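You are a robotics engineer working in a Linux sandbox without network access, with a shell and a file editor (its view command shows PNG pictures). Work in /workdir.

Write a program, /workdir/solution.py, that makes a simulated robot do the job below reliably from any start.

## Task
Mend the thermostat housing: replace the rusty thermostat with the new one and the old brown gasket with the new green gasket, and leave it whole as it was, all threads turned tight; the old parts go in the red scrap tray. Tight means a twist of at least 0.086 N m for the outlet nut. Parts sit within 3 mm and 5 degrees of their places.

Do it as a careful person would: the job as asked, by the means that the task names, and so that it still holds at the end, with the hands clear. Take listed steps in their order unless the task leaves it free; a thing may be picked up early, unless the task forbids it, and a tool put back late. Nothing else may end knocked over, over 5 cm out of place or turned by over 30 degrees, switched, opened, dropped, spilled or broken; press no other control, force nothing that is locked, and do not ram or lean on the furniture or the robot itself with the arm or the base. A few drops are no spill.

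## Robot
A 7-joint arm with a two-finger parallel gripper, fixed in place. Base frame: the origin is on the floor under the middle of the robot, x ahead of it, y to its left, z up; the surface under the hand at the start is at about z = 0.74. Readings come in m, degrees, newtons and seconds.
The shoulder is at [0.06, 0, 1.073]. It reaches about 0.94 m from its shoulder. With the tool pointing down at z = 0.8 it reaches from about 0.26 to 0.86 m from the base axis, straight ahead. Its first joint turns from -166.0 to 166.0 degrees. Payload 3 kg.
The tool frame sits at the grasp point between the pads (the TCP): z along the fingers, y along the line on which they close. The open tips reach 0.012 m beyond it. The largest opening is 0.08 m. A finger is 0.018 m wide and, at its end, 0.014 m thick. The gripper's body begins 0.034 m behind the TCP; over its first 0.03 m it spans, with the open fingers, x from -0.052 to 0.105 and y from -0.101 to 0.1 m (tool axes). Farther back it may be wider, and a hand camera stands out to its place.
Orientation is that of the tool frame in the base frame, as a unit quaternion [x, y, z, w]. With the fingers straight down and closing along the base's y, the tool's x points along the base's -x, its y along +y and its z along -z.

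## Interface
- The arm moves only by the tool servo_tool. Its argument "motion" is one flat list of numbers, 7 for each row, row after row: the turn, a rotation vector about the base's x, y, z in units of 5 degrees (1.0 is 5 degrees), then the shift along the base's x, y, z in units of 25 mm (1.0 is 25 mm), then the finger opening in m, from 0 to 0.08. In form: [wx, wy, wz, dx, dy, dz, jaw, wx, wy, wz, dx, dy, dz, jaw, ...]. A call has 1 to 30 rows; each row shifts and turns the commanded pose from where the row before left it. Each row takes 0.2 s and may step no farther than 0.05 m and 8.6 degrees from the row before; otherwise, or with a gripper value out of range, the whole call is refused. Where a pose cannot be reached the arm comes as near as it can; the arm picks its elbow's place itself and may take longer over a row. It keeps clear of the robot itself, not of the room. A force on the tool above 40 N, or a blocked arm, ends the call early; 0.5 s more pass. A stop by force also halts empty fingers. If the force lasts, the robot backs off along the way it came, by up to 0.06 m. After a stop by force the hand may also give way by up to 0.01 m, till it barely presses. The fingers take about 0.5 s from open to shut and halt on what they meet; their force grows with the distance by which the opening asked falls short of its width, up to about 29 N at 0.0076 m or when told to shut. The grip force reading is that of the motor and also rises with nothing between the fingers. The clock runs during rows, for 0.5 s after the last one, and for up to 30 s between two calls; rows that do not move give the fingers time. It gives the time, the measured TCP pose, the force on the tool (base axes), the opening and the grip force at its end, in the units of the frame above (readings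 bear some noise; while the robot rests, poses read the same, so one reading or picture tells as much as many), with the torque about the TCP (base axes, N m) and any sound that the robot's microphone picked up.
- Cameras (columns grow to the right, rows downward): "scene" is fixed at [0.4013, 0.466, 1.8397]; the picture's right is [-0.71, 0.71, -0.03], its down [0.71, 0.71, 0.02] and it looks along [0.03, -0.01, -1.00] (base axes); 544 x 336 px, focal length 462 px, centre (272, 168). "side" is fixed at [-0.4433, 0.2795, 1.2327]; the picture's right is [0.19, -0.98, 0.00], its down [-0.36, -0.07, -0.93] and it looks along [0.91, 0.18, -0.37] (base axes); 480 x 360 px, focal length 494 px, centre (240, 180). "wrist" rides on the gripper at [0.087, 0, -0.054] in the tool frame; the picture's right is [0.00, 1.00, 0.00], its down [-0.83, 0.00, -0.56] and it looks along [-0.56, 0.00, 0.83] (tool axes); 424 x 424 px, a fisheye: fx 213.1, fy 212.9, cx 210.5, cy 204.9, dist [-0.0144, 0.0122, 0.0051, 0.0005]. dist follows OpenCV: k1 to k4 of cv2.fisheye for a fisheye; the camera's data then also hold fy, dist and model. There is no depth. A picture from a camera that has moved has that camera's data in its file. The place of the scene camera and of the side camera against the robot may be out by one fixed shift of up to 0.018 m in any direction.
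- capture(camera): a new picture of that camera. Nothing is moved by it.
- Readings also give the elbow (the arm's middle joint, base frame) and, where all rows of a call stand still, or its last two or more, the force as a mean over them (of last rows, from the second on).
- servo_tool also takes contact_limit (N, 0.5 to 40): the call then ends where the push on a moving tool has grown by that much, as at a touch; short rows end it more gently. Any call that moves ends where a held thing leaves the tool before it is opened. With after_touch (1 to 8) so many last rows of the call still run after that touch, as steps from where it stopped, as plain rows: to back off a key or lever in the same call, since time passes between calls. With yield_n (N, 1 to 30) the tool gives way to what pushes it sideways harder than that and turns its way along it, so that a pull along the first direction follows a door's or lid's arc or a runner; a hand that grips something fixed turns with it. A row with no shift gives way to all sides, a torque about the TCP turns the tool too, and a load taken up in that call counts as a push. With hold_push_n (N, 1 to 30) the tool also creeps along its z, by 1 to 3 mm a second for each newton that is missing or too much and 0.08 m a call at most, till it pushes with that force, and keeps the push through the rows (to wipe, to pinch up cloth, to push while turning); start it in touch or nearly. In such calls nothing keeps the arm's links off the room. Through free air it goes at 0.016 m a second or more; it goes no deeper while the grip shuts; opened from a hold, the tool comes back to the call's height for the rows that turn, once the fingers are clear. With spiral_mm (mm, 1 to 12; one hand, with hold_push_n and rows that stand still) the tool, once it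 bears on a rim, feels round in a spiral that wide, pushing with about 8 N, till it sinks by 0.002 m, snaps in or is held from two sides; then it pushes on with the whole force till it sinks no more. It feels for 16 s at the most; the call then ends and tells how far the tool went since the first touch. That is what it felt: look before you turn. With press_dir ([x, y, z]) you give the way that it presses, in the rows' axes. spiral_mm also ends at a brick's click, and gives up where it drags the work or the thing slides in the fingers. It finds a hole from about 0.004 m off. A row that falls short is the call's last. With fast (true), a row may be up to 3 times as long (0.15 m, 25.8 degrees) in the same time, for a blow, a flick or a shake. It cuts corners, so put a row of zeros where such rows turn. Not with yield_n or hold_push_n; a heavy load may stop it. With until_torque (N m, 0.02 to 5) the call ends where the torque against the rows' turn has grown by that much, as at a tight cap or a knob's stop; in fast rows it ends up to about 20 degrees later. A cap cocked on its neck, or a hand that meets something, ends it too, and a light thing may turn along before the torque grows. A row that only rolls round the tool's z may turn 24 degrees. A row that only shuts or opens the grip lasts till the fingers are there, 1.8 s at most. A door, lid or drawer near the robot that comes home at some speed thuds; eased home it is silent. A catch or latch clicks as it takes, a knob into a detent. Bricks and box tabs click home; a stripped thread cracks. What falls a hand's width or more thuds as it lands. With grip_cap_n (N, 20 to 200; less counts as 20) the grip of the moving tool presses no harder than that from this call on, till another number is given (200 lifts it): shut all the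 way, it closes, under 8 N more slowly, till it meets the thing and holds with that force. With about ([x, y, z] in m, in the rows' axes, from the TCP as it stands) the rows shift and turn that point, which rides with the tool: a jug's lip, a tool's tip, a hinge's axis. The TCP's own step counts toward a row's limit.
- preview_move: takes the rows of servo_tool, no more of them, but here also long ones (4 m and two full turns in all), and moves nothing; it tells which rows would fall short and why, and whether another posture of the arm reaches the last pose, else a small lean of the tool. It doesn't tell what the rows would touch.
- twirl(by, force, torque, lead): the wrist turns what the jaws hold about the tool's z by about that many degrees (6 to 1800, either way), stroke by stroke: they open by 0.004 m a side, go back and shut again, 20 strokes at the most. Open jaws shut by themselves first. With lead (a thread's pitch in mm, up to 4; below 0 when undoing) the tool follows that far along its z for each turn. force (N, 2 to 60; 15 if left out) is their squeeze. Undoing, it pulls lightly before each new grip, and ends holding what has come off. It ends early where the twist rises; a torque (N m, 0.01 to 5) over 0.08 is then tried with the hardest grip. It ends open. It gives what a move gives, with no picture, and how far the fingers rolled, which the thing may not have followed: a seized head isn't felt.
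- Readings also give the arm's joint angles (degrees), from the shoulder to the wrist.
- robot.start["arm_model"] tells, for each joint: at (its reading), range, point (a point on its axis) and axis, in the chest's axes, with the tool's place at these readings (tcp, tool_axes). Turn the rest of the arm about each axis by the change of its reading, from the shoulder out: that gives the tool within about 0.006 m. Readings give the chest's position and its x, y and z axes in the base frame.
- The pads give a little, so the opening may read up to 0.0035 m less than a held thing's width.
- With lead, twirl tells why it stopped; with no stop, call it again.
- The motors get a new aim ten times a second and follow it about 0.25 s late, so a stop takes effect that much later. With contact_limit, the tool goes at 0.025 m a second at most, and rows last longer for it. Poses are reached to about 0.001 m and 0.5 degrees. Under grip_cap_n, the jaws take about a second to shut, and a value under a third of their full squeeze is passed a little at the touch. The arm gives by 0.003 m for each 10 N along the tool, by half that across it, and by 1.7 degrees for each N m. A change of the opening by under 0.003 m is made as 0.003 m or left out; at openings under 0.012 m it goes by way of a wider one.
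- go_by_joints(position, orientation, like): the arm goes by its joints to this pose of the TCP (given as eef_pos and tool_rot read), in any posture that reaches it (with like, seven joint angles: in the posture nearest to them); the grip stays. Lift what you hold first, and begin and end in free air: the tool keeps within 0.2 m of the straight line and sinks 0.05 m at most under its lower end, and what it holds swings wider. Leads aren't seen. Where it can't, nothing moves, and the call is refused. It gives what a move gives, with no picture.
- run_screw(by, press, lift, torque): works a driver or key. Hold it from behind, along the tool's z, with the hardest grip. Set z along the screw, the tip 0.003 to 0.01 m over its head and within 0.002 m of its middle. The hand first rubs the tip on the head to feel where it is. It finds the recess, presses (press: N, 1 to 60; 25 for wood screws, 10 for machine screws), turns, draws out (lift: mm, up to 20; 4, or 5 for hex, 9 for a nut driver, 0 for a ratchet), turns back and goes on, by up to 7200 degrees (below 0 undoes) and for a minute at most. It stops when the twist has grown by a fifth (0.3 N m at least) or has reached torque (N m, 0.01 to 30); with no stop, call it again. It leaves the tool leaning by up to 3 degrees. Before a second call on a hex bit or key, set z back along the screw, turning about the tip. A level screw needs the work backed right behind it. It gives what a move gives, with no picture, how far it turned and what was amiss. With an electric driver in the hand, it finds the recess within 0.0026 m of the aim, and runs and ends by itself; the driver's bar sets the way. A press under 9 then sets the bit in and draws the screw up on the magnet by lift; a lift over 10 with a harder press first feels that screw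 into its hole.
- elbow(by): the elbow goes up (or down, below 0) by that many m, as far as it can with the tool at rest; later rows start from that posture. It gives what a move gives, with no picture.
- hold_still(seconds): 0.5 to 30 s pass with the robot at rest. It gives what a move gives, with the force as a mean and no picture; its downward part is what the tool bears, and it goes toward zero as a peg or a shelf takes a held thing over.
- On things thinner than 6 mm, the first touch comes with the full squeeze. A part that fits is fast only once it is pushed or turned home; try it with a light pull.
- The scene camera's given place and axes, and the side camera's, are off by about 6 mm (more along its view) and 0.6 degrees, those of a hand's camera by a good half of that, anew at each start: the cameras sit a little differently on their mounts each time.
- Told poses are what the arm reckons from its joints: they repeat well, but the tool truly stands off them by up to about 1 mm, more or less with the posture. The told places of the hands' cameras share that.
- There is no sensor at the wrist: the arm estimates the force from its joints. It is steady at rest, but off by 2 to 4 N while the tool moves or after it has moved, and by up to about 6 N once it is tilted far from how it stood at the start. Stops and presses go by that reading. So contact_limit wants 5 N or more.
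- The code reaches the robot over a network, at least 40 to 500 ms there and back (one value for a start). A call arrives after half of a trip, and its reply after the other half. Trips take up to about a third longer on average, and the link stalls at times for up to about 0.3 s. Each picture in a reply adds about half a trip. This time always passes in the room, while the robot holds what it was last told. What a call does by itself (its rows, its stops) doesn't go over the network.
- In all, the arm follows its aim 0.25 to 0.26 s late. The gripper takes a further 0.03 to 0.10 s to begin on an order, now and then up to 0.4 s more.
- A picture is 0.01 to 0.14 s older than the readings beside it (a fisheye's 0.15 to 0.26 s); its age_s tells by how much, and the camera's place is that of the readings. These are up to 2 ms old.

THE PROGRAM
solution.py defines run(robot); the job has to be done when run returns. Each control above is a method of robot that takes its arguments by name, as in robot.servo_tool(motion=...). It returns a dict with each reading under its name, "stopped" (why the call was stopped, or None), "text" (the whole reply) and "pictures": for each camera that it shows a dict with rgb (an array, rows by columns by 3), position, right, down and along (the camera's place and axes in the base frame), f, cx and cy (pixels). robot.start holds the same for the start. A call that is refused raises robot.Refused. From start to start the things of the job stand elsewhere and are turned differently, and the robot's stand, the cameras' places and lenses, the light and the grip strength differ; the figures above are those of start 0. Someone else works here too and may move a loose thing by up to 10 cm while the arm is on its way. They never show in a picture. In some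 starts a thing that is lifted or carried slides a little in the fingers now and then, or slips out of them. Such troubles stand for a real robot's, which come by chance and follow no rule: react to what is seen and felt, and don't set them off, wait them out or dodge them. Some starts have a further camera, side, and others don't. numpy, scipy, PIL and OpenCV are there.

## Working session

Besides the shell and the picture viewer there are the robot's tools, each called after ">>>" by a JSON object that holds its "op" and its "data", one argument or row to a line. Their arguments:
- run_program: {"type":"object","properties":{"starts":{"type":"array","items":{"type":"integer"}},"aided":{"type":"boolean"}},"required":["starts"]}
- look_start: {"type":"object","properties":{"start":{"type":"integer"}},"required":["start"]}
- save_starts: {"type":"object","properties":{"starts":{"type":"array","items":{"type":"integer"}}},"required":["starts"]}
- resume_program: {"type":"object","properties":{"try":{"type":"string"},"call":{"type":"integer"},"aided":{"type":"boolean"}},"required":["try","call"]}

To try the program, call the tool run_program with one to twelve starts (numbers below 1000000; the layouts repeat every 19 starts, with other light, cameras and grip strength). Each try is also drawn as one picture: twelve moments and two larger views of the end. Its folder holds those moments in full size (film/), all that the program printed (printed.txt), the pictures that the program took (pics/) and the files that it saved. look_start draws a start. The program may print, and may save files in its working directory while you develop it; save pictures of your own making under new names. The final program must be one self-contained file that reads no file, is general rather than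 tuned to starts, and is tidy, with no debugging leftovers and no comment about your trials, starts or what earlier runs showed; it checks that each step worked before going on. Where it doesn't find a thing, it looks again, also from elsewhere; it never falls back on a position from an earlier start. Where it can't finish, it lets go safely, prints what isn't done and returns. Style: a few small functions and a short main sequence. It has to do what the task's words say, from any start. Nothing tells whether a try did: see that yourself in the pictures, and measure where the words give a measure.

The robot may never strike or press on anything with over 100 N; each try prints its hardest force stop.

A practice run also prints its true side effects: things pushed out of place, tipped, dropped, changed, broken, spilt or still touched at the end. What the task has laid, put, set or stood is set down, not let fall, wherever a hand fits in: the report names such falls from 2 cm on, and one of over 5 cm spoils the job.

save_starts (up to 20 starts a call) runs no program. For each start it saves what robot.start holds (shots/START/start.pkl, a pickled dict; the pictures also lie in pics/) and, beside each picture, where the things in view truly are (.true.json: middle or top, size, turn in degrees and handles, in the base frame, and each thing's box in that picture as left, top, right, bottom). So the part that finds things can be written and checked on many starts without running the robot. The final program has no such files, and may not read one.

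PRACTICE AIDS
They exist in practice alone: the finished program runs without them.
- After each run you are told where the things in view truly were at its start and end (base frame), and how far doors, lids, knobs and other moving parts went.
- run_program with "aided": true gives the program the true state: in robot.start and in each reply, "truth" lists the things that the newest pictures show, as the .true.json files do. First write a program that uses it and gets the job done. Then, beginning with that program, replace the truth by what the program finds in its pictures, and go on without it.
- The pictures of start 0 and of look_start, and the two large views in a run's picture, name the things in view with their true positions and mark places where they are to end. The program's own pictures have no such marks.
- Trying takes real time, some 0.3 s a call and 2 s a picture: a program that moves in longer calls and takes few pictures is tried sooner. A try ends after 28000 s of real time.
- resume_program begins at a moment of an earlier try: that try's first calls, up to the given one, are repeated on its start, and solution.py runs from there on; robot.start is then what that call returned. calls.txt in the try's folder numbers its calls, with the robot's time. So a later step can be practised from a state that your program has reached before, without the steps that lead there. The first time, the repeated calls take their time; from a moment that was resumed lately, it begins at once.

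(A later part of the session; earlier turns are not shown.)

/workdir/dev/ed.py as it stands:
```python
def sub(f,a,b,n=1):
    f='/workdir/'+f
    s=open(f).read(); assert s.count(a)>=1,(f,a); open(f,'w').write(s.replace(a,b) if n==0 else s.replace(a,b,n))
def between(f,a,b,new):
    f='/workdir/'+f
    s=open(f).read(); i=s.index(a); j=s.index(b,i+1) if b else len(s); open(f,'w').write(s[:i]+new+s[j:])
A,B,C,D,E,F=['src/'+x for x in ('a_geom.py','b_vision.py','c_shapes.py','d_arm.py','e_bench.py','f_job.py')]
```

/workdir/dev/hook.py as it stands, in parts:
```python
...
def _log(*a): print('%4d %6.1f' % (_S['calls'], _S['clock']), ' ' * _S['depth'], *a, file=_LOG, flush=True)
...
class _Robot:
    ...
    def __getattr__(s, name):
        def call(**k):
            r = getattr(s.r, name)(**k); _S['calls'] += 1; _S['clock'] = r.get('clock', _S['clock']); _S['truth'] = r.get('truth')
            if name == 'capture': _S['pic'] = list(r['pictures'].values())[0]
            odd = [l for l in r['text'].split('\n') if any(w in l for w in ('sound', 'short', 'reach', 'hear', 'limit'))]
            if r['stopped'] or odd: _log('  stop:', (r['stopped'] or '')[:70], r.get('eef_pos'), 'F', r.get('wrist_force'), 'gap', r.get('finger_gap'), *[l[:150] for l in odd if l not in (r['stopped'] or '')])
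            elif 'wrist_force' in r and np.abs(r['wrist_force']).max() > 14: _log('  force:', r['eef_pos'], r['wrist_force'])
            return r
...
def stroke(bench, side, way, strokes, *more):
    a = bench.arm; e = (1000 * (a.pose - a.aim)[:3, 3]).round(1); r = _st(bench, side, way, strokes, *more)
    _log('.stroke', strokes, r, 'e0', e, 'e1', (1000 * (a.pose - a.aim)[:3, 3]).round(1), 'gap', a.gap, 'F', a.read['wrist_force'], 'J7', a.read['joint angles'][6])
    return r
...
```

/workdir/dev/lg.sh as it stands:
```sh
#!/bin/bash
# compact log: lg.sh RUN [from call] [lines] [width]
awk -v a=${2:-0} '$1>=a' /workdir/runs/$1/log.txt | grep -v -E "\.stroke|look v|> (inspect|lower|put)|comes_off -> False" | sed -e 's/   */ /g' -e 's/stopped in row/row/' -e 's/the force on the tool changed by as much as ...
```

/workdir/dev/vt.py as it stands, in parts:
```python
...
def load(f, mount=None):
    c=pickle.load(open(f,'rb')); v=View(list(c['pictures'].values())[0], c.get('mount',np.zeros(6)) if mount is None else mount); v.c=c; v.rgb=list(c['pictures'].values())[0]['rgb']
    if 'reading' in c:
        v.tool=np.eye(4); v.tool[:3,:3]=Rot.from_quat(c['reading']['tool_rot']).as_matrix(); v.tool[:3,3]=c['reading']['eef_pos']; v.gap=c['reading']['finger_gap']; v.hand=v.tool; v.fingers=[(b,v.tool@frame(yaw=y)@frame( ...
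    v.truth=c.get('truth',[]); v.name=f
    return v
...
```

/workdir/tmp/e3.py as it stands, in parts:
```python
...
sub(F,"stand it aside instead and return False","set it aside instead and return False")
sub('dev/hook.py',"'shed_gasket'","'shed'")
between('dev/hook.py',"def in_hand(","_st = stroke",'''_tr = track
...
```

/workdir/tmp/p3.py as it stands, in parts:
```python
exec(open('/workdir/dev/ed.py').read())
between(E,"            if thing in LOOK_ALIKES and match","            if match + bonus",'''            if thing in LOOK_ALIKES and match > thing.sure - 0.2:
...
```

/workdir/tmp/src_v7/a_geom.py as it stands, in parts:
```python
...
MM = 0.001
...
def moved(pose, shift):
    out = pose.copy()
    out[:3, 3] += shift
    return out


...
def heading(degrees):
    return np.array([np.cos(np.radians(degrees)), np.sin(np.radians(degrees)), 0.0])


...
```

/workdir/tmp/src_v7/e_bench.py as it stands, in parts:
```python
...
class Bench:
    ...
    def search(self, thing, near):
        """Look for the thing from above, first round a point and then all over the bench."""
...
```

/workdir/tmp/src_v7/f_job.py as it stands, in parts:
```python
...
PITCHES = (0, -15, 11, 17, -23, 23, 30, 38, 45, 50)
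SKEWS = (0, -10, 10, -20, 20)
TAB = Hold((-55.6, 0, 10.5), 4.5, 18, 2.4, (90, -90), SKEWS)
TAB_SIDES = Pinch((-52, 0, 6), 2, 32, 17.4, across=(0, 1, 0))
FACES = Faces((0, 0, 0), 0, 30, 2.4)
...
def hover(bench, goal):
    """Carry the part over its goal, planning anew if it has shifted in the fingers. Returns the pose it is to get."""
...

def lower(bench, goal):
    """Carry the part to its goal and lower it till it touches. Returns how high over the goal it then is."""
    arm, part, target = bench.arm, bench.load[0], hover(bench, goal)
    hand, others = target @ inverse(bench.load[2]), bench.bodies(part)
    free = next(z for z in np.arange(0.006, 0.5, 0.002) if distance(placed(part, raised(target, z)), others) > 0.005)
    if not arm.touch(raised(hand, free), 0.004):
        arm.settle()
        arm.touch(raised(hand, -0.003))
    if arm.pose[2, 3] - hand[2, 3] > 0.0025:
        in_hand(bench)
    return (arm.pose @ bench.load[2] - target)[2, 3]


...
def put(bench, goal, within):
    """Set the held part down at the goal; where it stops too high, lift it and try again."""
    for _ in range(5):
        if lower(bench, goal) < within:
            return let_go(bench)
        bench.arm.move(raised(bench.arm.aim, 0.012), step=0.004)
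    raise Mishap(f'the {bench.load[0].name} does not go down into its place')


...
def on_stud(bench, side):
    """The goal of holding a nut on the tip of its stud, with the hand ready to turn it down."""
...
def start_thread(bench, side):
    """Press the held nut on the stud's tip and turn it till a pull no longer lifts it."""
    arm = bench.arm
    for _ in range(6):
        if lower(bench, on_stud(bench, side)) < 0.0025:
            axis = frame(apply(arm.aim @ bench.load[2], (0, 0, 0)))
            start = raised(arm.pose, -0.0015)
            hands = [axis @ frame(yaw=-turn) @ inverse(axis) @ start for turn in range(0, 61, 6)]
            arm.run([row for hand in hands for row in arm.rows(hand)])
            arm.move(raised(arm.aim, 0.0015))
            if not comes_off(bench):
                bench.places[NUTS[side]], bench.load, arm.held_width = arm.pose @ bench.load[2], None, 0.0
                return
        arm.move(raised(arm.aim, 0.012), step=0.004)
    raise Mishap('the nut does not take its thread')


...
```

>>> {"op": "run_program", "data": {
  "starts": [35,38,40,45,46,47,48,49,50,51,52,53],
  "aided": true
}}

```text
start 35: the program ran to its end; ended at 1329 s after 863 calls; force stops 0; side effects: none; picture: runs/034_start35/film.png
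truly, at the start (base frame, m): new thermostat middle [0.598, 0.467, 0.765], turned -174.0 degrees; new green gasket middle [0.556, 0.195, 0.749], turned -55.0 degrees; water outlet middle [0.445, 0.516, 0.85], turned -45.0 degrees; outlet nut middle [0.409, 0.553, 0.829], turned -45.0 degrees; outlet nut middle [0.482, 0.479, 0.829], turned -45.0 degrees; rusty thermostat middle [0.445, 0.516, 0.805], turned -45.0 degrees; old brown gasket middle [0.438, 0.509, 0.819], turned -45.0 degrees; red scrap tray inside top [0.24, 0.721, 0.744], turned -45.0 degrees
truly, at the end (base frame, m): new thermostat middle [0.446, 0.517, 0.805], turned 135.0 degrees; new green gasket middle [0.438, 0.509, 0.819], turned -45.0 degrees; water outlet middle [0.446, 0.516, 0.85], turned -45.0 degrees; outlet nut middle [0.409, 0.553, 0.829], turned -48.0 degrees; outlet nut middle [0.482, 0.479, 0.829], turned 12.0 degrees; rusty thermostat middle [0.288, 0.675, 0.769], turned -60.0 degrees; old brown gasket middle [0.209, 0.752, 0.753], turned 30.0 degrees; red scrap tray inside top [0.24, 0.721, 0.744], turned -45.0 degrees; red scrap tray middle [0.24, 0.721, 0.755], turned -45.0 degrees; leaflet middle [0.632, 0.713, 0.873], turned -50.0 degrees
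The thermostat and the gasket are replaced, both nuts are tight and the old parts lie in the tray.

start 38: the program ran to its end; ended at 1615 s after 909 calls; force stops 0; side effects: none; picture: runs/034_start38/film.png
truly, at the start (base frame, m): new thermostat middle [0.335, 0.357, 0.765], turned 130.0 degrees; new green gasket middle [0.65, 0.204, 0.749], turned 30.0 degrees; water outlet middle [0.481, 0.481, 0.85], turned -45.0 degrees; outlet nut middle [0.444, 0.518, 0.829], turned -45.0 degrees; outlet nut middle [0.518, 0.444, 0.829], turned -45.0 degrees; old brown gasket middle [0.473, 0.473, 0.819], turned -45.0 degrees; red scrap tray inside top [0.276, 0.686, 0.744], turned -45.0 degrees; thermostat rest middle [0.587, 0.318, 0.756], turned -45.0 degrees
truly, at the end (base frame, m): new thermostat middle [0.481, 0.481, 0.805], turned 134.0 degrees; new green gasket middle [0.473, 0.474, 0.819], turned -45.0 degrees; water outlet middle [0.481, 0.481, 0.85], turned -45.0 degrees; outlet nut middle [0.444, 0.518, 0.829], turned -48.0 degrees; outlet nut middle [0.518, 0.444, 0.829], turned -47.0 degrees; rusty thermostat middle [0.323, 0.639, 0.769], turned -30.0 degrees; old brown gasket middle [0.245, 0.719, 0.753], turned 30.0 degrees; red scrap tray inside top [0.276, 0.686, 0.744], turned -45.0 degrees; red scrap tray middle [0.276, 0.686, 0.755], turned -45.0 degrees; leaflet middle [0.634, 0.681, 0.873], turned -33.0 degrees
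The thermostat and the gasket are replaced, both nuts are tight and the old parts lie in the tray.

start 40: the program ran to its end; ended at 1532 s after 869 calls; force stops 0; side effects: none; picture: runs/034_start40/film.png
truly, at the start (base frame, m): new thermostat middle [0.342, 0.596, 0.765], turned -6.0 degrees; new green gasket middle [0.572, 0.244, 0.749], turned -57.0 degrees; water outlet middle [0.481, 0.622, 0.85], turned -45.0 degrees; outlet nut middle [0.444, 0.659, 0.829], turned -45.0 degrees; outlet nut middle [0.518, 0.585, 0.829], turned -45.0 degrees; old brown gasket middle [0.473, 0.615, 0.819], turned -45.0 degrees; red scrap tray inside top [0.276, 0.827, 0.744], turned -45.0 degrees; thermostat rest middle [0.587, 0.46, 0.756], turned -45.0 degrees
truly, at the end (base frame, m): new thermostat middle [0.481, 0.623, 0.805], turned -45.0 degrees; new green gasket middle [0.473, 0.615, 0.819], turned -45.0 degrees; water outlet middle [0.481, 0.622, 0.85], turned -45.0 degrees; outlet nut middle [0.444, 0.659, 0.829], turned 135.0 degrees; outlet nut middle [0.518, 0.585, 0.829], turned 17.0 degrees; rusty thermostat middle [0.35, 0.808, 0.769], turned 60.0 degrees; old brown gasket middle [0.293, 0.812, 0.753], turned 30.0 degrees; red scrap tray inside top [0.276, 0.827, 0.744], turned -45.0 degrees; red scrap tray middle [0.276, 0.827, 0.755], turned -45.0 degrees; thermostat rest middle [0.587, 0.46, 0.756], turned -45.0 degrees
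The thermostat and the gasket are replaced, both nuts are tight and the old parts lie in the tray.

start 45: the program ran to its end; ended at 1532 s after 889 calls; force stops 0; side effects: none; picture: runs/034_start45/film.png
truly, at the start (base frame, m): new thermostat middle [0.668, -0.318, 0.765], turned -96.0 degrees; new green gasket middle [0.673, -0.153, 0.749], turned 154.0 degrees; water outlet middle [0.58, 0.0, 0.85], turned -90.0 degrees; outlet nut middle [0.58, 0.052, 0.829], turned -90.0 degrees; outlet nut middle [0.58, -0.052, 0.829], turned -90.0 degrees; old brown gasket middle [0.569, 0.0, 0.819], turned -90.0 degrees; red scrap tray inside top [0.58, 0.29, 0.744], turned -90.0 degrees; thermostat rest middle [0.54, -0.19, 0.756], turned -90.0 degrees
truly, at the end (base frame, m): new thermostat middle [0.58, 0.0, 0.805], turned -91.0 degrees; new green gasket middle [0.569, 0.0, 0.819], turned -90.0 degrees; water outlet middle [0.579, 0.0, 0.85], turned -90.0 degrees; outlet nut middle [0.58, 0.052, 0.829], turned -129.0 degrees; outlet nut middle [0.58, -0.052, 0.829], turned -27.0 degrees; rusty thermostat middle [0.582, 0.222, 0.769], turned -60.0 degrees; old brown gasket middle [0.582, 0.333, 0.753], turned -31.0 degrees; red scrap tray inside top [0.58, 0.291, 0.744], turned -90.0 degrees; red scrap tray middle [0.58, 0.291, 0.755], turned -90.0 degrees
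The thermostat and the gasket are replaced, both nuts are tight and the old parts lie in the tray.

start 46: the program ran to its end; ended at 1500 s after 968 calls; force stops 0; side effects: none; picture: runs/034_start46/film.png
truly, at the start (base frame, m): new thermostat middle [0.645, -0.177, 0.765], turned -118.0 degrees; new green gasket middle [0.417, -0.301, 0.749], turned 104.0 degrees; water outlet middle [0.58, 0.0, 0.85], turned -90.0 degrees; outlet nut middle [0.58, 0.052, 0.829], turned -90.0 degrees; outlet nut middle [0.58, -0.052, 0.829], turned -90.0 degrees; rusty thermostat middle [0.58, 0.0, 0.805], turned -90.0 degrees; old brown gasket middle [0.569, 0.0, 0.819], turned -90.0 degrees; red scrap tray inside top [0.58, 0.29, 0.744], turned -90.0 degrees; red scrap tray middle [0.58, 0.29, 0.755], turned -90.0 degrees
truly, at the end (base frame, m): new thermostat middle [0.581, 0.0, 0.805], turned 90.0 degrees; new green gasket middle [0.569, -0.001, 0.819], turned -90.0 degrees; water outlet middle [0.58, 0.0, 0.85], turned -90.0 degrees; outlet nut middle [0.58, 0.052, 0.829], turned -88.0 degrees; outlet nut middle [0.58, -0.052, 0.829], turned -26.0 degrees; rusty thermostat middle [0.581, 0.355, 0.769], turned -30.0 degrees; old brown gasket middle [0.582, 0.247, 0.753], turned -149.0 degrees; red scrap tray inside top [0.58, 0.29, 0.744], turned -90.0 degrees; red scrap tray middle [0.58, 0.29, 0.755], turned -90.0 degrees; leaflet middle [0.905, 0.137, 0.873], turned -83.0 degrees
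The thermostat and the gasket are replaced, both nuts are tight and the old parts lie in the tray.

start 47: the program ran to its end; ended at 1645 s after 870 calls; force stops 0; side effects: none; picture: runs/034_start47/film.png
truly, at the start (base frame, m): new thermostat middle [0.508, 0.559, 0.765], turned -94.0 degrees; new green gasket middle [0.735, 0.152, 0.749], turned -3.0 degrees; water outlet middle [0.516, 0.445, 0.85], turned -45.0 degrees; outlet nut middle [0.479, 0.482, 0.829], turned -45.0 degrees; outlet nut middle [0.553, 0.409, 0.829], turned -45.0 degrees; rusty thermostat middle [0.516, 0.445, 0.805], turned -45.0 degrees; old brown gasket middle [0.509, 0.438, 0.819], turned -45.0 degrees; red scrap tray inside top [0.311, 0.651, 0.744], turned -45.0 degrees; thermostat rest middle [0.622, 0.283, 0.756], turned -45.0 degrees
truly, at the end (base frame, m): new thermostat middle [0.516, 0.446, 0.805], turned -45.0 degrees; new green gasket middle [0.509, 0.438, 0.819], turned -45.0 degrees; water outlet middle [0.516, 0.445, 0.85], turned -45.0 degrees; outlet nut middle [0.479, 0.482, 0.829], turned 10.0 degrees; outlet nut middle [0.553, 0.409, 0.829], turned 12.0 degrees; rusty thermostat middle [0.357, 0.604, 0.769], turned -180.0 degrees; old brown gasket middle [0.28, 0.682, 0.753], turned 30.0 degrees; red scrap tray inside top [0.311, 0.651, 0.744], turned -45.0 degrees; red scrap tray middle [0.311, 0.651, 0.755], turned -45.0 degrees; leaflet middle [0.778, 0.553, 0.873], turned -53.0 degrees
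The thermostat and the gasket are replaced, both nuts are tight and the old parts lie in the tray.

start 48: the program ran to its end; ended at 1548 s after 870 calls; force stops 0; side effects: none; picture: runs/034_start48/film.png
truly, at the start (base frame, m): new thermostat middle [0.34, 0.558, 0.765], turned -129.0 degrees; new green gasket middle [0.657, 0.222, 0.749], turned 77.0 degrees; water outlet middle [0.445, 0.516, 0.85], turned -45.0 degrees; outlet nut middle [0.409, 0.553, 0.829], turned -45.0 degrees; outlet nut middle [0.482, 0.479, 0.829], turned -45.0 degrees; old brown gasket middle [0.438, 0.509, 0.819], turned -45.0 degrees; red scrap tray inside top [0.24, 0.721, 0.744], turned -45.0 degrees; thermostat rest middle [0.552, 0.354, 0.756], turned -45.0 degrees
truly, at the end (base frame, m): new thermostat middle [0.445, 0.516, 0.805], turned -45.0 degrees; new green gasket middle [0.437, 0.509, 0.819], turned -45.0 degrees; water outlet middle [0.445, 0.516, 0.85], turned -45.0 degrees; outlet nut middle [0.409, 0.553, 0.829], turned 67.0 degrees; outlet nut middle [0.482, 0.479, 0.829], turned 8.0 degrees; rusty thermostat middle [0.288, 0.674, 0.769], turned -120.0 degrees; old brown gasket middle [0.21, 0.753, 0.753], turned 30.0 degrees; red scrap tray inside top [0.24, 0.721, 0.744], turned -45.0 degrees; red scrap tray middle [0.24, 0.721, 0.755], turned -45.0 degrees; leaflet middle [0.691, 0.589, 0.873], turned -50.0 degrees
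The thermostat and the gasket are replaced, both nuts are tight and the old parts lie in the tray.

start 49: the program ran to its end; ended at 1482 s after 869 calls; force stops 0; side effects: none; picture: runs/034_start49/film.png
truly, at the start (base frame, m): new thermostat middle [0.628, 0.39, 0.765], turned 45.0 degrees; new green gasket middle [0.719, 0.253, 0.749], turned 147.0 degrees; water outlet middle [0.445, 0.516, 0.85], turned -45.0 degrees; outlet nut middle [0.409, 0.553, 0.829], turned -45.0 degrees; outlet nut middle [0.482, 0.479, 0.829], turned -45.0 degrees; old brown gasket middle [0.438, 0.509, 0.819], turned -45.0 degrees; red scrap tray inside top [0.24, 0.721, 0.744], turned -45.0 degrees
truly, at the end (base frame, m): new thermostat middle [0.445, 0.516, 0.805], turned 134.0 degrees; new green gasket middle [0.438, 0.509, 0.819], turned -45.0 degrees; water outlet middle [0.446, 0.516, 0.85], turned -46.0 degrees; outlet nut middle [0.409, 0.553, 0.829], turned 76.0 degrees; outlet nut middle [0.482, 0.479, 0.829], turned 18.0 degrees; rusty thermostat middle [0.285, 0.674, 0.769], turned -150.0 degrees; old brown gasket middle [0.209, 0.753, 0.753], turned 30.0 degrees; red scrap tray inside top [0.24, 0.721, 0.744], turned -45.0 degrees; red scrap tray middle [0.24, 0.721, 0.755], turned -45.0 degrees
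The thermostat and the gasket are replaced, both nuts are tight and the old parts lie in the tray.

start 50: the program ran to its end; ended at 1405 s after 867 calls; force stops 0; side effects: none; picture: runs/034_start50/film.png
truly, at the start (base frame, m): new thermostat middle [0.644, 0.265, 0.765], turned -162.0 degrees; new green gasket middle [0.541, -0.271, 0.749], turned -23.0 degrees; water outlet middle [0.63, 0.15, 0.85], turned -90.0 degrees; outlet nut middle [0.63, 0.202, 0.829], turned -90.0 degrees; outlet nut middle [0.63, 0.098, 0.829], turned -90.0 degrees; old brown gasket middle [0.619, 0.15, 0.819], turned -90.0 degrees; red scrap tray inside top [0.63, 0.44, 0.744], turned -90.0 degrees; red scrap tray middle [0.63, 0.44, 0.755], turned -90.0 degrees
truly, at the end (base frame, m): new thermostat middle [0.63, 0.15, 0.805], turned -90.0 degrees; new green gasket middle [0.619, 0.15, 0.819], turned -90.0 degrees; water outlet middle [0.629, 0.151, 0.85], turned -90.0 degrees; outlet nut middle [0.63, 0.202, 0.829], turned -90.0 degrees; outlet nut middle [0.63, 0.098, 0.829], turned -29.0 degrees; rusty thermostat middle [0.631, 0.374, 0.769], turned -31.0 degrees; old brown gasket middle [0.631, 0.484, 0.753], turned -30.0 degrees; red scrap tray inside top [0.631, 0.441, 0.744], turned -90.0 degrees; red scrap tray middle [0.631, 0.441, 0.755], turned -90.0 degrees
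The thermostat and the gasket are replaced, both nuts are tight and the old parts lie in the tray.

start 51: the program ran to its end; ended at 1431 s after 911 calls; force stops 0; side effects: none; picture: runs/034_start51/film.png
truly, at the start (base frame, m): new thermostat middle [0.598, 0.478, 0.765], turned 88.0 degrees; new green gasket middle [0.671, 0.303, 0.749], turned 42.0 degrees; water outlet middle [0.445, 0.516, 0.85], turned -45.0 degrees; outlet nut middle [0.409, 0.553, 0.829], turned -45.0 degrees; outlet nut middle [0.482, 0.479, 0.829], turned -45.0 degrees; old brown gasket middle [0.438, 0.509, 0.819], turned -45.0 degrees; red scrap tray inside top [0.24, 0.721, 0.744], turned -45.0 degrees
truly, at the end (base frame, m): new thermostat middle [0.445, 0.516, 0.805], turned 135.0 degrees; new green gasket middle [0.438, 0.509, 0.819], turned -45.0 degrees; water outlet middle [0.445, 0.516, 0.85], turned -45.0 degrees; outlet nut middle [0.409, 0.553, 0.829], turned 68.0 degrees; outlet nut middle [0.482, 0.479, 0.829], turned 10.0 degrees; rusty thermostat middle [0.288, 0.674, 0.769], turned -30.0 degrees; old brown gasket middle [0.21, 0.754, 0.753], turned 30.0 degrees; red scrap tray inside top [0.24, 0.721, 0.744], turned -45.0 degrees; red scrap tray middle [0.24, 0.721, 0.755], turned -45.0 degrees
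The thermostat and the gasket are replaced, both nuts are tight and the old parts lie in the tray.

start 52: the program ran to its end; ended at 1356 s after 868 calls; force stops 0; side effects: none; picture: runs/034_start52/film.png
truly, at the start (base frame, m): new thermostat middle [0.636, 0.485, 0.765], turned -63.0 degrees; new green gasket middle [0.76, 0.32, 0.749], turned -107.0 degrees; water outlet middle [0.481, 0.552, 0.85], turned -45.0 degrees; outlet nut middle [0.444, 0.588, 0.829], turned -45.0 degrees; outlet nut middle [0.518, 0.515, 0.829], turned -45.0 degrees; old brown gasket middle [0.473, 0.544, 0.819], turned -45.0 degrees; red scrap tray inside top [0.276, 0.757, 0.744], turned -45.0 degrees
truly, at the end (base frame, m): new thermostat middle [0.481, 0.551, 0.805], turned -45.0 degrees; new green gasket middle [0.473, 0.544, 0.819], turned -44.0 degrees; water outlet middle [0.481, 0.551, 0.85], turned -45.0 degrees; outlet nut middle [0.444, 0.588, 0.829], turned 72.0 degrees; outlet nut middle [0.518, 0.515, 0.829], turned 16.0 degrees; rusty thermostat middle [0.323, 0.709, 0.769], turned -90.0 degrees; old brown gasket middle [0.245, 0.788, 0.753], turned 30.0 degrees; red scrap tray inside top [0.276, 0.757, 0.744], turned -45.0 degrees; red scrap tray middle [0.276, 0.757, 0.755], turned -45.0 degrees; leaflet middle [0.561, 0.8, 0.873], turned -49.0 degrees
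The thermostat and the gasket are replaced, both nuts are tight and the old parts lie in the tray.

start 53: the program ran to its end; ended at 1411 s after 879 calls; force stops 0; side effects: none; picture: runs/034_start53/film.png
truly, at the start (base frame, m): new thermostat middle [0.41, 0.248, 0.765], turned -43.0 degrees; new green gasket middle [0.652, 0.23, 0.749], turned 118.0 degrees; water outlet middle [0.445, 0.516, 0.85], turned -45.0 degrees; outlet nut middle [0.409, 0.553, 0.829], turned -45.0 degrees; outlet nut middle [0.482, 0.479, 0.829], turned -45.0 degrees; old brown gasket middle [0.438, 0.509, 0.819], turned -45.0 degrees; red scrap tray inside top [0.24, 0.721, 0.744], turned -45.0 degrees; thermostat rest middle [0.552, 0.354, 0.756], turned -45.0 degrees
truly, at the end (base frame, m): new thermostat middle [0.445, 0.516, 0.805], turned -45.0 degrees; new green gasket middle [0.437, 0.509, 0.819], turned -45.0 degrees; water outlet middle [0.446, 0.515, 0.85], turned -45.0 degrees; outlet nut middle [0.409, 0.553, 0.829], turned 75.0 degrees; outlet nut middle [0.482, 0.479, 0.829], turned 17.0 degrees; rusty thermostat middle [0.287, 0.675, 0.769], turned -120.0 degrees; old brown gasket middle [0.209, 0.753, 0.753], turned 30.0 degrees; red scrap tray inside top [0.24, 0.721, 0.744], turned -45.0 degrees; red scrap tray middle [0.24, 0.721, 0.755], turned -45.0 degrees; leaflet middle [0.633, 0.698, 0.873], turned -34.0 degrees
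The thermostat and the gasket are replaced, both nuts are tight and the old parts lie in the tray.
```

```bash
cd /workdir && ls runs/034_start50; grep -n -B6 "= run_down\|> inspect left_nut\|> inspect right_nut" runs/034_start50/log.txt | grep stroke | tail -14 | cut -c1-200; tail -5 runs/034_start50/calls.txt | cut -c1-400; for r in runs/034_*; do echo $r $(grep -c '!' $r/log.txt) $(grep -E '^ *[0-9]+ +[0-9.]+ +! (fit|scrap|take_|survey)' $r/log.txt | sed 's/  */ /g' | cut -c1-100 | tr '\n' ';'); done
```

```text
bench.pkl
calls.txt
film
film.png
log.txt
pics
printed.txt
solution.py
v0.pkl
v1.pkl
v10.pkl
v11.pkl
v12.pkl
v13.pkl
v14.pkl
v15.pkl
v16.pkl
v17.pkl
v18.pkl
v19.pkl
v2.pkl
v20.pkl
v21.pkl
v22.pkl
v23.pkl
v24.pkl
v25.pkl
v26.pkl
v27.pkl
v28.pkl
v29.pkl
v3.pkl
v30.pkl
v31.pkl
v32.pkl
v33.pkl
v34.pkl
v35.pkl
v36.pkl
v37.pkl
v38.pkl
v39.pkl
v4.pkl
v40.pkl
v41.pkl
v42.pkl
v43.pkl
v44.pkl
v45.pkl
v46.pkl
v47.pkl
v48.pkl
v49.pkl
v5.pkl
v50.pkl
v51.pkl
v52.pkl
v53.pkl
v54.pkl
v55.pkl
v56.pkl
v57.pkl
v58.pkl
v59.pkl
v6.pkl
v60.pkl
v61.pkl
v62.pkl
v63.pkl
v64.pkl
v65.pkl
v66.pkl
v67.pkl
v68.pkl
v69.pkl
v7.pkl
v70.pkl
v71.pkl
v72.pkl
v73.pkl
v74.pkl
v75.pkl
v76.pkl
v77.pkl
v78.pkl
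v79.pkl
v8.pkl
v80.pkl
v81.pkl
v82.pkl
v9.pkl
863 1400.0 s servo_tool
864 1401.1 s hold_still
865 1401.3 s capture
866 1403.1 s servo_tool
867 1405.3 s servo_tool
runs/034_start35 0
runs/034_start38 3 250 474.9 ! take_off_nut Mishap the part slipped out of the fingers;
runs/034_start40 0
runs/034_start45 2 698 1227.2 ! fit_nut Mishap the fingers missed the right nut;
runs/034_start46 2 538 879.8 ! fit Mishap the new gasket does not go down into its place;
runs/034_start47 0
runs/034_start48 0
runs/034_start49 0
runs/034_start50 0
runs/034_start51 2 437 727.3 ! fit Mishap the part slipped out of the fingers;
runs/034_start52 0
runs/034_start53 0
```

```bash
cd /workdir && grep "\.stroke" runs/034_start50/log.txt | tail -8 | sed 's/  */ /g' | cut -c1-200; echo; dev/lg.sh 034_start46 440 110 170
```

```text
 807 1315.9 .stroke 7 [0.0125, 0.0125] e0 [-0.3 -0.1 -0.4] e1 [-0.2 -0.2 -0.4] gap 0.0125 F [0.4, 1.4, 1.8] J7 -66.3
 810 1320.4 .stroke 6 [0.0125, 0.0125] e0 [ 0.2 -0.3 -0.1] e1 [ 0.1 0. -0.3] gap 0.0125 F [-1.1, -0.1, 1.2] J7 -66.3
 813 1325.0 .stroke 5 [0.0125, 0.0125] e0 [ 0.6 -0.8 -0.7] e1 [0.5 0.7 0.5] gap 0.0125 F [2.3, 1.8, 2.9] J7 -64.9
 816 1329.4 .stroke 4 [0.0125, 0.0125] e0 [-0.7 0.3 -0.3] e1 [ 0.2 0.5 -0. ] gap 0.0125 F [0.9, 0.4, 3.4] J7 -66.2
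 819 1334.1 .stroke 3 [0.0125, 0.0125] e0 [-0.3 -0.3 0.3] e1 [0. 0.1 0.6] gap 0.0125 F [-0.2, -0.6, 5.8] J7 -64.8
 822 1338.6 .stroke 2 [0.0125, 0.0125] e0 [-0.3 0.6 -0.8] e1 [ 0. -0.2 0.6] gap 0.0125 F [-0.6, 1.2, 3.4] J7 -66.4
 825 1343.1 .stroke 1 [0.014, 0.0125] e0 [0.1 0.3 0.4] e1 [-0.7 -1.1 0.5] gap 0.0125 F [-3.4, -2.9, 10.6] J7 -65.1
 828 1347.3 .stroke 1 [0.014, 0.0125] e0 [-0.4 -0.9 -0.4] e1 [0.1 0. 0.8] gap 0.0125 F [-0.9, -1.5, 4.7] J7 -65.4

 441 751.9 > fit new_thermostat
 448 760.5 = sightings new_thermostat [v51 v52] <540.5 -187.6 754.6 y-57.5 t14.9> 0.06 -> [[0.7425 <538.4 -192.1 745.2 y-57.5 t0.7>] [0.7425 <538.4 -192.1 745.2 y-57.5 t0
 448 760.5 = inspect -> <538.0 -192.1 745.5 y-57.2 t0.0> (2.0s)
 448 760.5 = plan_pick new_thermostat -> [0.03811 <538.0 -192.1 795.5 y122.8 t180.0> 0.01306] (0.1s)
 448 760.5 > pick new_thermostat <538.0 -192.1 795.5 y122.8 t180.0> 
 462 775.9 in_hand match 0.73 shift [0.3 0.6 0.2] turn [-0. 0.1 0.5]
 466 784.4 in_hand match 0.65 shift [-1.2 -0. -0.4] turn [-0.2 -1.8 -0.4]
 472 795.2 stop: row 26: touch ask [0.5807, -0.0007, 0.8317] F [-1.0, 1.2, 1.3] gap 0.0117
 472 795.2 = lower -> 0.002113 (0.7s)
 474 797.4 > fit new_thermostat
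 481 805.5 = sightings new_thermostat [v55 v56] <580.4 -0.3 781.7 y89.5 t0.3> 0.06 -> [[0.6246 <581.4 -1.7 780.3 y91.7 t2.6>] [0.5932 <581.5 -1.8 780.2 y91.3 t2.8>] [0.27
 481 805.5 = inspect -> <580.4 -1.5 780.2 y91.5 t0.0> (1.9s)
 481 805.5 = fit -> True (1.9s)
 481 805.5 > fit new_gasket
 488 818.8 = sightings new_gasket [v57 v58] <405.3 -304.8 739.6 y-165.8 t0.0> 0.06 -> [[0.9351 <406.4 -304.7 739.9 y-165.7 t0.7>] [0.9051 <406.4 -304.7 739.9 y-165.7 t0.7
 488 818.8 = inspect -> <406.4 -304.8 739.6 y-165.7 t0.0> (1.7s)
 488 818.8 = plan_pick new_gasket -> [0.0618 <460.6 -292.2 757.6 y104.3 t169.0> 0.03592] (0.0s)
 488 818.8 > pick new_gasket <460.6 -292.2 757.6 y104.3 t169.0> 
 502 834.6 in_hand match 0.94 shift [-0.7 -0.6 0.4] turn [-0.4 0. -0.4]
 506 843.9 in_hand match 0.78 shift [0.2 0.4 0.2] turn [0.8 0.5 0.6]
 507 846.6 stop: row 10: touch ask [0.5251, -0.0004, 0.8482] F [-0.4, 1.9, -1.0] gap 0.0023
 509 847.7 in_hand match 0.75 shift [ 0.3 -0.2 -1. ] turn [1.2 0.2 0.4]
 509 847.7 = lower -> 0.02114 (0.9s)
 513 851.6 in_hand match 0.77 shift [-0.3 0.3 1.1] turn [-0.5 0.1 -0. ]
 514 854.3 stop: row 10: touch ask [0.5249, -0.0009, 0.848] F [0.3, -0.5, 0.5] gap 0.0023
 516 855.4 in_hand match 0.75 shift [ 0.2 -0.1 -0.5] turn [0.4 0.1 0.3]
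 516 855.4 = lower -> 0.01866 (0.3s)
 520 859.2 in_hand match 0.77 shift [-0.4 -0.1 0.1] turn [-0.5 0.1 -0.3]
 521 861.7 stop: row 9: touch aske [0.5252, -0.0012, 0.8505] F [-0.9, 1.6, -0.1] gap 0.0023
 523 862.8 in_hand match 0.75 shift [ 0.5 0.2 -0.2] turn [0.5 0.1 0.3]
 523 862.8 = lower -> 0.0223 (0.2s)
 527 866.6 in_hand match 0.78 shift [-0.4 -0. 0.4] turn [-0.4 0. -0.3]
 528 869.5 stop: row 11: touch ask [0.5243, -0.0008, 0.8478] F [-1.7, 0.3, -1.1] gap 0.0023
 530 870.6 in_hand match 0.74 shift [ 0.3 -0.4 -0.6] turn [0.7 0.7 0.2]
 530 870.6 = lower -> 0.01988 (0.3s)
 534 874.5 in_hand match 0.76 shift [-0.2 0.2 1.7] turn [-1.3 -0.1 -0.3]
 535 877.2 stop: row 10: touch ask [0.5247, -0.0009, 0.8476] F [-1.0, 0.7, 1.5] gap 0.0023
 537 878.3 in_hand match 0.74 shift [ 0.3 -0.2 -2. ] turn [1.5 0.3 0.1]
 537 878.3 = lower -> 0.02068 (0.3s)
 538 879.8 ! put Mishap the new gasket does not go down into its place
 538 879.8 ! fit Mishap the new gasket does not go down into its place
 538 879.8 > recover 
 541 886.9 in_hand match 0.90 shift [-0. -0.1 1. ] turn [-2.6 0.1 -0.6]
 544 891.8 stop: row 7: touch aske [0.3199, -0.3946, 0.7574] F [-1.3, 1.4, 4.7] gap 0.0023
 544 891.8 = lower -> -0.0002556 (0.5s)
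 546 893.9 > fit new_gasket
 553 902.8 = sightings new_gasket [v71 v72] <318.4 -451.2 742.1 y-90.3 t3.4> 0.06 -> [[0.9609 <317.9 -450.8 739.5 y-90.3 t0.8>] [0.931 <317.9 -450.8 739.5 y-90.3 t0.8>] [
 553 902.8 = inspect -> <317.9 -451.0 739.6 y-90.3 t0.0> (1.3s)
 553 902.8 = plan_pick new_gasket -> [0.04455 <319.3 -395.4 757.6 y179.7 t169.0> 0.0273] (0.0s)
 553 902.8 > pick new_gasket <319.3 -395.4 757.6 y179.7 t169.0> 
 567 919.4 in_hand match 0.94 shift [-0.8 0. 0.4] turn [-0.3 0.1 -0.4]
 571 928.5 in_hand match 0.78 shift [0.4 0.3 0.8] turn [0.9 0.3 0.8]
 577 936.9 = lower -> -0.001782 (0.6s)
 579 939.0 > fit new_gasket
 586 952.5 = sightings new_gasket [v75 v76] <579.4 -1.0 807.8 y-0.1 t0.3> 0.06 -> [[0.8877 <579.3 -1.8 809.2 y-0.4 t0.4>] [0.858 <579.3 -1.8 809.2 y-0.4 t0.4>] [0.858 <57
 586 952.5 = inspect -> <579.3 -1.9 809.2 y-0.4 t0.0> (2.4s)
 586 952.5 = fit -> True (2.4s)
 586 952.5 > fit water_outlet
 593 964.6 = sightings water_outlet [v77 v78] <720.3 118.9 739.6 y90.0 t0.0> 0.06 -> [[0.8668 <720.4 118.9 739.5 y90.4 t0.1>] [0.8397 <720.4 118.8 739.5 y-89.6 t0.1>] [0.
 593 964.6 = inspect -> <720.5 118.8 739.6 y90.4 t0.0> (2.1s)
 593 964.6 = plan_pick water_outlet -> [0.0261 <720.5 118.8 796.6 y-89.6 t180.0> 0.01004] (0.0s)
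 593 964.6 > pick water_outlet <720.5 118.8 796.6 y-89.6 t180.0> 
 607 984.4 in_hand match 0.79 shift [-0.1 -0.1 0.3] turn [-0. 0.3 0.2]
 611 992.0 in_hand match 0.64 shift [-0.2 -0.2 0.2] turn [-0. 0.3 -0.1]
 615 1000.2 stop: row 21: touch ask [0.5801, -0.0007, 0.8699] F [-1.1, 1.3, 1.5] gap 0.0339
 615 1000.2 = lower -> -0.0001179 (1.0s)
 617 1002.3 > fit water_outlet
 624 1010.1 = sightings water_outlet [v81 v82] <580.3 -0.7 812.4 y-0.1 t0.1> 0.06 -> [[0.6242 <579.2 -0.2 812.7 y-0.0 t0.4>] [0.5942 <579.2 -0.3 812.7 y-0.0 t0.4>] [0.592
 624 1010.1 = inspect -> <579.5 -0.3 812.7 y-0.0 t0.0> (3.0s)
 624 1010.1 = fit -> True (3.1s)
 624 1010.1 > fit_nut 1
 631 1025.0 = sightings left_nut [v83 v84] <380.7 339.4 739.6 y-0.8 t0.0> 0.06 -> [[0.9608 <380.9 339.5 739.2 y-1.3 t0.9>] [0.9308 <380.9 339.5 739.2 y-1.3 t0.9>] [0.9097
 631 1025.0 = inspect -> <380.8 339.4 739.6 y-1.3 t0.0> (0.6s)
 631 1025.0 = strokes_up 1 -> None (0.6s)
 631 1025.0 = plan_pick left_nut -> [0.07381 <381.4 340.4 757.1 y-121.3 t169.0> 0.02559] (0.1s)
 631 1025.0 > pick left_nut <381.4 340.4 757.1 y-121.3 t169.0> 
 645 1038.3 in_hand match 0.84 shift [-0. 0. -0.] turn [ 0. -0. -0.]
 646 1040.2 > start_thread 1
 649 1046.7 in_hand match 0.88 shift [-0.1 0.4 0.3] turn [-0.3 -0.2 -0.1]
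 650 1050.9 stop: row 17: touch ask [0.5791, 0.0514, 0.8637] F [0.6, 0.9, -0.9] gap 0.0125
 652 1052.0 in_hand match 0.72 shift [-0.3 -0.1 -0.1] turn [ 0.1 -0.5 -0. ]
 652 1052.0 = lower -> 0.01586 (0.8s)
 656 1056.5 in_hand match 0.87 shift [-0.1 0. 0.1] turn [-0. -0.2 -0. ]
 662 1066.0 stop: row 9: touch aske [0.5794, 0.0525, 0.8476] F [0.4, 0.5, -0.7] gap 0.0125
 662 1066.0 = lower -> -0.0004597 (0.2s)
 666 1071.2 = comes_off -> False (0.0s)
 666 1071.2 > run_down 1 36
 786 1235.9 = sightings left_nut [v89 v90] <580.0 51.4 822.6 y-0.1 t0.0> 0.06 -> [[0.9217 <579.9 51.4 822.8 y-1.1 t0.5>] [0.8917 <579.9 51.4 822.8 y-1.1 t0.5>] [0.87 <579
 786 1235.9 = inspect -> <579.9 51.3 822.8 y-1.1 t0.0> (1.0s)
 786 1235.9 = strokes_up 1 -> 0 (1.0s)
 786 1235.9 = fit_nut -> True (3.2s)
 786 1235.9 > fit_nut -1
 793 1249.0 = sightings right_nut [v91 v92] <599.0 -360.0 739.6 y59.2 t0.0> 0.06 -> [[0.9555 <599.0 -360.1 739.4 y59.6 t0.6>] [0.9255 <599.0 -360.1 739.4 y59.6 t0.6>] [0.
 793 1249.0 = inspect -> <598.9 -360.1 739.6 y59.6 t0.0> (0.8s)
 793 1249.0 = strokes_up -1 -> None (0.8s)
 793 1249.0 = plan_pick right_nut -> [0.08461 <598.1 -361.4 757.5 y-120.4 t165.0> 0.0427] (0.1s)
 793 1249.0 > pick right_nut <598.1 -361.4 757.5 y-120.4 t165.0> 
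 807 1262.3 in_hand match 0.89 shift [-0.6 -0.5 -0. ] turn [ 0. 0. -0.]
 808 1264.2 > start_thread -1
 811 1270.1 in_hand match 0.87 shift [ 0.2 -0.3 4.4] turn [ 0.3 1.2 -0. ]
 814 1277.0 stop: row 9: touch aske [0.5812, -0.0552, 0.8519] F [-1.2, 0.9, 0.7] gap 0.0125
 814 1277.0 = lower -> -0.0001324 (0.5s)
 818 1282.0 = comes_off -> False (0.0s)
 818 1282.0 > run_down -1 36
 938 1455.9 = sightings right_nut [v95 v96] <579.8 -52.6 822.6 y-0.1 t0.0> 0.06 -> [[0.9303 <579.9 -52.6 822.6 y5.0 t0.4>] [0.9003 <579.9 -52.6 822.6 y5.0 t0.4>] [0.4246 
 938 1455.9 = inspect -> <579.9 -52.6 822.6 y5.0 t0.0> (0.8s)
 938 1455.9 = strokes_up -1 -> 0 (0.8s)
 938 1455.9 = fit_nut -> True (2.7s)
 938 1455.9 > scrap old_gasket
 945 1468.0 = sightings scrap_tray [v97 v98] <580.2 289.1 739.6 y179.9 t0.0> 0.06 -> [[0.9874 <580.1 289.5 739.6 y179.9 t0.0>] [0.5726 <580.1 281.3 739.6 y179.9 t0.0>] [0
```

```bash
cd /workdir && cat > tmp/t1.py <<'E'
import re,glob
for r in sorted(glob.glob('runs/016_*')+glob.glob('runs/033_*')+glob.glob('runs/034_*')):
    out=[];cur=None
    for l in open(r+'/log.txt'):
        m=re.search(r'> (fit new_thermostat|fit new_gasket|fit water_outlet|fit_nut -?1|scrap|take_off)',l)
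        if m and m[1]!=cur:
            cur=m[1]
            if 'fit' in cur: out.append('| '+cur[4:].replace('new_','')[:6])
        m=re.search(r'= lower -> (\S+)',l)
        if m and cur and 'fit' in cur: out.append('%.0f'%(1000*float(m[1])+0.001))
    print(r[5:],*out)
E
python tmp/t1.py
```

```text
016_start13
016_start14
016_start15
016_start16
016_start17
016_start19
016_start20
016_start21
016_start22
016_start4
016_start6
016_start8
033_start34
033_start35
033_start36
033_start37
033_start38
033_start39
033_start40
033_start41
033_start42
033_start43
033_start44
033_start45
034_start35
034_start38
034_start40
034_start45
034_start46
034_start47
034_start48
034_start49
034_start50
034_start51
034_start52
034_start53
```

```bash
cd /workdir && sed -i 's/^    for l in open(r+.\/log.txt.):/&\n        l=re.sub(" +"," ",l)/' tmp/t1.py && python tmp/t1.py
```

```text
016_start13 | thermo 1 | gasket 22 -0 | water_ 0 | nut 1 1 | nut -1 -0
016_start14 | thermo 0 | gasket 19 20 22 -0 | water_ 0 | nut 1 1 | nut -1 0
016_start15 | thermo 0 | gasket 0 | water_ -0 | nut 1 0 | nut -1 -0
016_start16 | thermo -0 | gasket -1 | water_ -1 | nut 1
016_start17 | thermo -1 | gasket -1 | water_ -1 | nut 1 0 | nut -1 0
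016_start19 | thermo -3 -0 | gasket 0 | water_ -0 | nut 1 -0 | nut -1 -0
016_start20 | thermo -0 | gasket 13 21 -1 | water_ -0 | nut 1 -0 | nut -1 -0
016_start21 | thermo -0 | gasket 20 -1 | water_ -0 | nut 1 0 | nut -1 1
016_start22
016_start4 | thermo -0 | gasket -1 | water_ -0 | nut 1 0 | nut -1 -0
016_start6 | thermo -1 | gasket -1 | water_ -0 | nut 1 1 | nut -1
016_start8 | thermo -0 | gasket 5 19 -1 | water_ -0 | nut 1 0 | nut -1 2
033_start34 | thermo -1 | gasket -1 | water_ -0 | nut 1 1 | nut -1 0
033_start35 | thermo -3 0 -2 1 -3 -0 | gasket -1 | water_ -0 | nut 1 0 | nut -1 0
033_start36 | thermo -0 | gasket 21 -1 | water_ -1 | nut 1 0 | nut -1 1
033_start37 | thermo -0 | gasket 0 | water_ -0 | nut 1 1 | nut -1 -0
033_start38 | thermo
033_start39 | thermo -1 | gasket -1 | water_ -1 | nut 1 1 | nut -1 -0
033_start40
033_start41 | thermo 1 | gasket 2 | water_ -1 | nut 1 1 | nut -1 -0
033_start42 | thermo -0 | gasket -1 | water_ -0 | nut 1 0 | nut -1 -1
033_start43 | thermo 1 | gasket -1 | water_ -1 | nut 1 0 | nut -1 0
033_start44 | thermo -1 | gasket -1 | water_ -0 | nut 1 1 | nut -1 0
033_start45
034_start35 | thermo 0 | gasket -1 | water_ -1 | nut 1 0 | nut -1 -0
034_start38 | thermo -0 | gasket 2 | water_ -1 | nut 1 -0 | nut -1 -2 1
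034_start40 | thermo 1 | gasket 18 21 -1 | water_ -0 | nut 1 0 | nut -1 -0
034_start45 | thermo 1 | gasket -2 | water_ -1 | nut 1 2 | nut -1 -0
034_start46 | thermo -0 2 | gasket 21 19 22 20 21 -0 -2 | water_ -0 | nut 1 16 -0 | nut -1 -0
034_start47 | thermo 0 | gasket 0 | water_ -1 | nut 1 -0 | nut -1 0
034_start48 | thermo -1 | gasket 22 -0 | water_ -0 | nut 1 -0 | nut -1 0
034_start49 | thermo 1 | gasket -1 | water_ -0 | nut 1 -0 | nut -1 0
034_start50 | thermo -1 | gasket -1 | water_ -1 | nut 1 0 | nut -1 0
034_start51 | thermo -1 | gasket 23 -1 | water_ -1 | nut 1 0 | nut -1 0
034_start52 | thermo -0 | gasket -1 | water_ 0 | nut 1 -0 | nut -1 0
034_start53 | thermo -1 | gasket -0 | water_ -1 | nut 1 -0 | nut -1 -0
```

```bash
cd /workdir && cat dev/drop.py; python - <<'E'
exec(open('dev/ed.py').read())
between(F,'def lower(','    hand, others = target','''def lower(bench, goal, shift):
    """Carry the part to its goal, so far shifted, and lower it till it touches. Returns how high it then stands."""
    arm, part, target = bench.arm, bench.load[0], moved(hover(bench, goal), shift)
''')
sub(F,'''    """Set the held part down at the goal; where it stops too high, lift it and try again."""
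    for _ in range(5):
        if lower(bench, goal) < within:''','''    """Set the held part down at the goal; where it stops too high, lift it and try again a little to the side."""
    for shift in SHIFTS:
        if lower(bench, goal, shift) < within:''')
sub(F,'''    for _ in range(6):
        if lower(bench, on_stud(bench, side)) < 0.0025:''','''    for shift in SHIFTS:
        if lower(bench, on_stud(bench, side), shift) < 0.0025:''')
sub(F,'''SKEWS = (0, -10, 10, -20, 20)
''','''SKEWS = (0, -10, 10, -20, 20)
SHIFTS = [np.zeros(3)] * 2 + [0.7 * MM * heading(turn) for turn in (0, 180, 90, 270)]
''')
sub('dev/hook.py',"""            elif 'wrist_force' in r""","""            elif k.get('fast') and 0.011 < r['finger_gap'] < 0.016: _log('.stroke.m', r['finger_gap'], r['moment'], r['grasp_force'], r['wrist_force'])
            elif 'wrist_force' in r""")
E
awk 'length>120' src/*.py
```

```text
# ======== development only: let parts fall in mid-carry to exercise the recovery
_D = dict(rng=None, done=set(), now=False, p=0.5)
_travel0, _run0 = Bench.travel, Arm.run
def _travel1(self, goal):
    if _D['rng'] is None: _D['rng'] = np.random.default_rng(int(self.arm.robot.start['pictures']['wrist']['rgb'].sum()))
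    key = self.load and (self.load[0], OLD_THERMOSTAT in self.places and self.seated(OLD_THERMOSTAT) or NEW_THERMOSTAT in self.places and not self.seated(NEW_THERMOSTAT))
    if key and key not in _D['done']:
        _D['done'].add(key); _D['now'] = _D['rng'].random() < _D['p']
    try: _travel0(self, goal)
    finally: _D['now'] = False
def _run1(self, rows, **o):
    if not _D['now']: return _run0(self, rows, **o)
    k = int(_D['rng'].uniform(0.05, 0.95) * len(rows)); w = self.held_width
    rows = [list(r) for r in rows[:k + 2]] + [[0] * 7] * 2
    rows = rows[:k] + [r[:6] + [min(w + 0.014, 0.08)] for r in rows[k:]] + [[0] * 7] * 4
    self.held_width = 0.0; _run0(self, rows); self.aim = self.pose; _log('DROP', k, _f(self.pose))
    raise Mishap('dropped on purpose')
Bench.travel, Arm.run = _travel1, _run1
```

```bash
cd /workdir && for r in 012 015 016 024; do f=$(ls -d runs/${r}_* | head -1); echo "== $f"; awk '/^def shed/{f=1} f&&/^$/{exit} f' $f/solution.py; done; grep -h -A6 "> shed" runs/015_*/log.txt | grep -E "look|shed" | sed 's/  */ /g' | cut -c1-100 | head -40
```

```text
== runs/012_start0
== runs/015_start1
def shed_gasket(bench):
    """Hold the outlet just off its seat, still on the studs, till the old gasket no longer clings to it."""
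    arm, seat = bench.arm, bench.seat(OLD_GASKET)
    arm.move(raised(arm.aim, 0.012), step=0.003)
    for _ in range(8):
        arm.wait(8)
        view = bench.look()
        screens = bench.bodies(OLD_GASKET, OUTLET) + placed(OUTLET, view.hand @ bench.load[2])
        down, up = [track(OLD_GASKET.shape, raised(seat, z), [view], (1, 1, 1, 1, 1, 1), screens, (4, 2, 2))[1] for z in (0, 0.012)]
        if down > up:
            return
== runs/016_start13
def shed(bench, gasket):
    """Hold the outlet just off its seat, still on the studs, till the gasket no longer clings to it."""
    arm, seat = bench.arm, bench.seat(gasket)
    arm.move(raised(arm.aim, 0.012), step=0.003)
    for _ in range(12):
        arm.wait(8)
        view = bench.look()
        screens = bench.bodies(gasket, OUTLET) + placed(OUTLET, view.hand @ bench.load[2])
        down, up = [track(gasket.shape, raised(seat, z), [view], [1] * 6, screens, (4, 2, 2))[0] for z in (0, 0.012)]
        if down > up:
            return
== runs/024_start22
def shed(bench, gasket):
    """Hold the outlet just off its seat, still on the studs, till the gasket no longer clings to it."""
    arm, seat, low = bench.arm, bench.seat(gasket), raised(bench.arm.aim, 0.012)
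    for _ in range(4):
        arm.touch(low, 0.003)
        arm.wait(20)
        arm.wait(20)
        arm.move(raised(low, 0.03), step=0.005)
        view = bench.look()
        screens = bench.bodies(gasket, OUTLET) + placed(OUTLET, view.hand @ bench.load[2])
        down, up = [track(gasket.shape, raised(seat, z), [view], [1] * 6, screens, (4, 2, 2))[0] for z in (0, 0.042)]
        if down > up:
            return
 277 447.8 > shed_gasket 
 281 459.2 look v21 <629.3 -50.6 881.5 y-179.5 t179.7> gap 0.0338
 285 468.6 look v22 <409.5 308.1 817.0 y-120.1 t179.9> gap 0.034
 281 561.5 > shed_gasket 
 285 574.1 look v21 <445.8 515.3 882.4 y-135.2 t180.0> gap 0.0338
 289 583.8 look v22 <135.1 515.6 816.9 y-60.4 t179.7> gap 0.034
 285 570.8 > shed_gasket 
 289 583.8 look v21 <446.0 515.8 881.1 y-134.7 t179.9> gap 0.0338
 293 593.4 look v22 <134.3 516.0 816.7 y-60.2 t179.8> gap 0.034
 282 494.9 > shed_gasket 
 286 506.7 look v21 <629.5 149.9 881.8 y179.8 t179.8> gap 0.0339
 290 515.7 look v22 <409.0 431.5 817.0 y-90.2 t179.9> gap 0.0339
 289 496.6 > shed_gasket 
 293 508.2 look v22 <408.9 623.0 882.8 y-135.0 t179.7> gap 0.0337
 297 516.4 look v23 <127.4 565.6 818.1 y-60.1 t179.6> gap 0.034
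 291 540.3 > shed_gasket 
 295 552.4 look v21 <481.4 621.6 881.2 y-135.0 t179.9> gap 0.0341
 299 561.4 look v22 <155.7 635.4 817.7 y-60.1 t179.9> gap 0.0341
 287 480.0 > shed_gasket 
 291 491.7 look v21 <587.1 517.1 880.9 y-135.1 t179.9> gap 0.0338
 295 499.9 look v22 <289.5 446.8 816.2 y-90.0 t179.9> gap 0.034
 284 500.9 > shed_gasket 
 288 512.5 look v24 <445.6 516.0 882.4 y-134.8 t179.9> gap 0.0337
 292 520.6 look v25 <176.9 473.6 817.7 y-59.9 t180.0> gap 0.034
 282 461.8 > shed_gasket 
 286 473.1 look v21 <445.1 516.4 881.8 y-135.1 t179.8> gap 0.0338
 290 481.2 look v22 <134.6 516.4 816.9 y-60.0 t179.9> gap 0.0338
 286 476.8 > shed_gasket 
 290 488.1 look v21 <580.3 -0.0 882.0 y179.5 t179.7> gap 0.0338
 293 497.8 look v22 <580.3 -0.0 882.0 y179.5 t179.7> gap 0.0338
 297 507.4 look v23 <359.4 -400.5 817.8 y149.7 t179.8> gap 0.0341
 289 488.7 > shed_gasket 
 293 500.4 look v21 <579.4 0.2 882.2 y-179.8 t179.6> gap 0.034
 297 509.8 look v22 <621.7 -379.5 817.1 y-179.8 t179.6> gap 0.034
 288 452.9 > shed_gasket 
 292 464.2 look v21 <515.8 445.0 882.9 y-134.5 t179.8> gap 0.0339
 296 471.4 look v22 <275.6 403.2 817.9 y-90.3 t179.7> gap 0.0339
```

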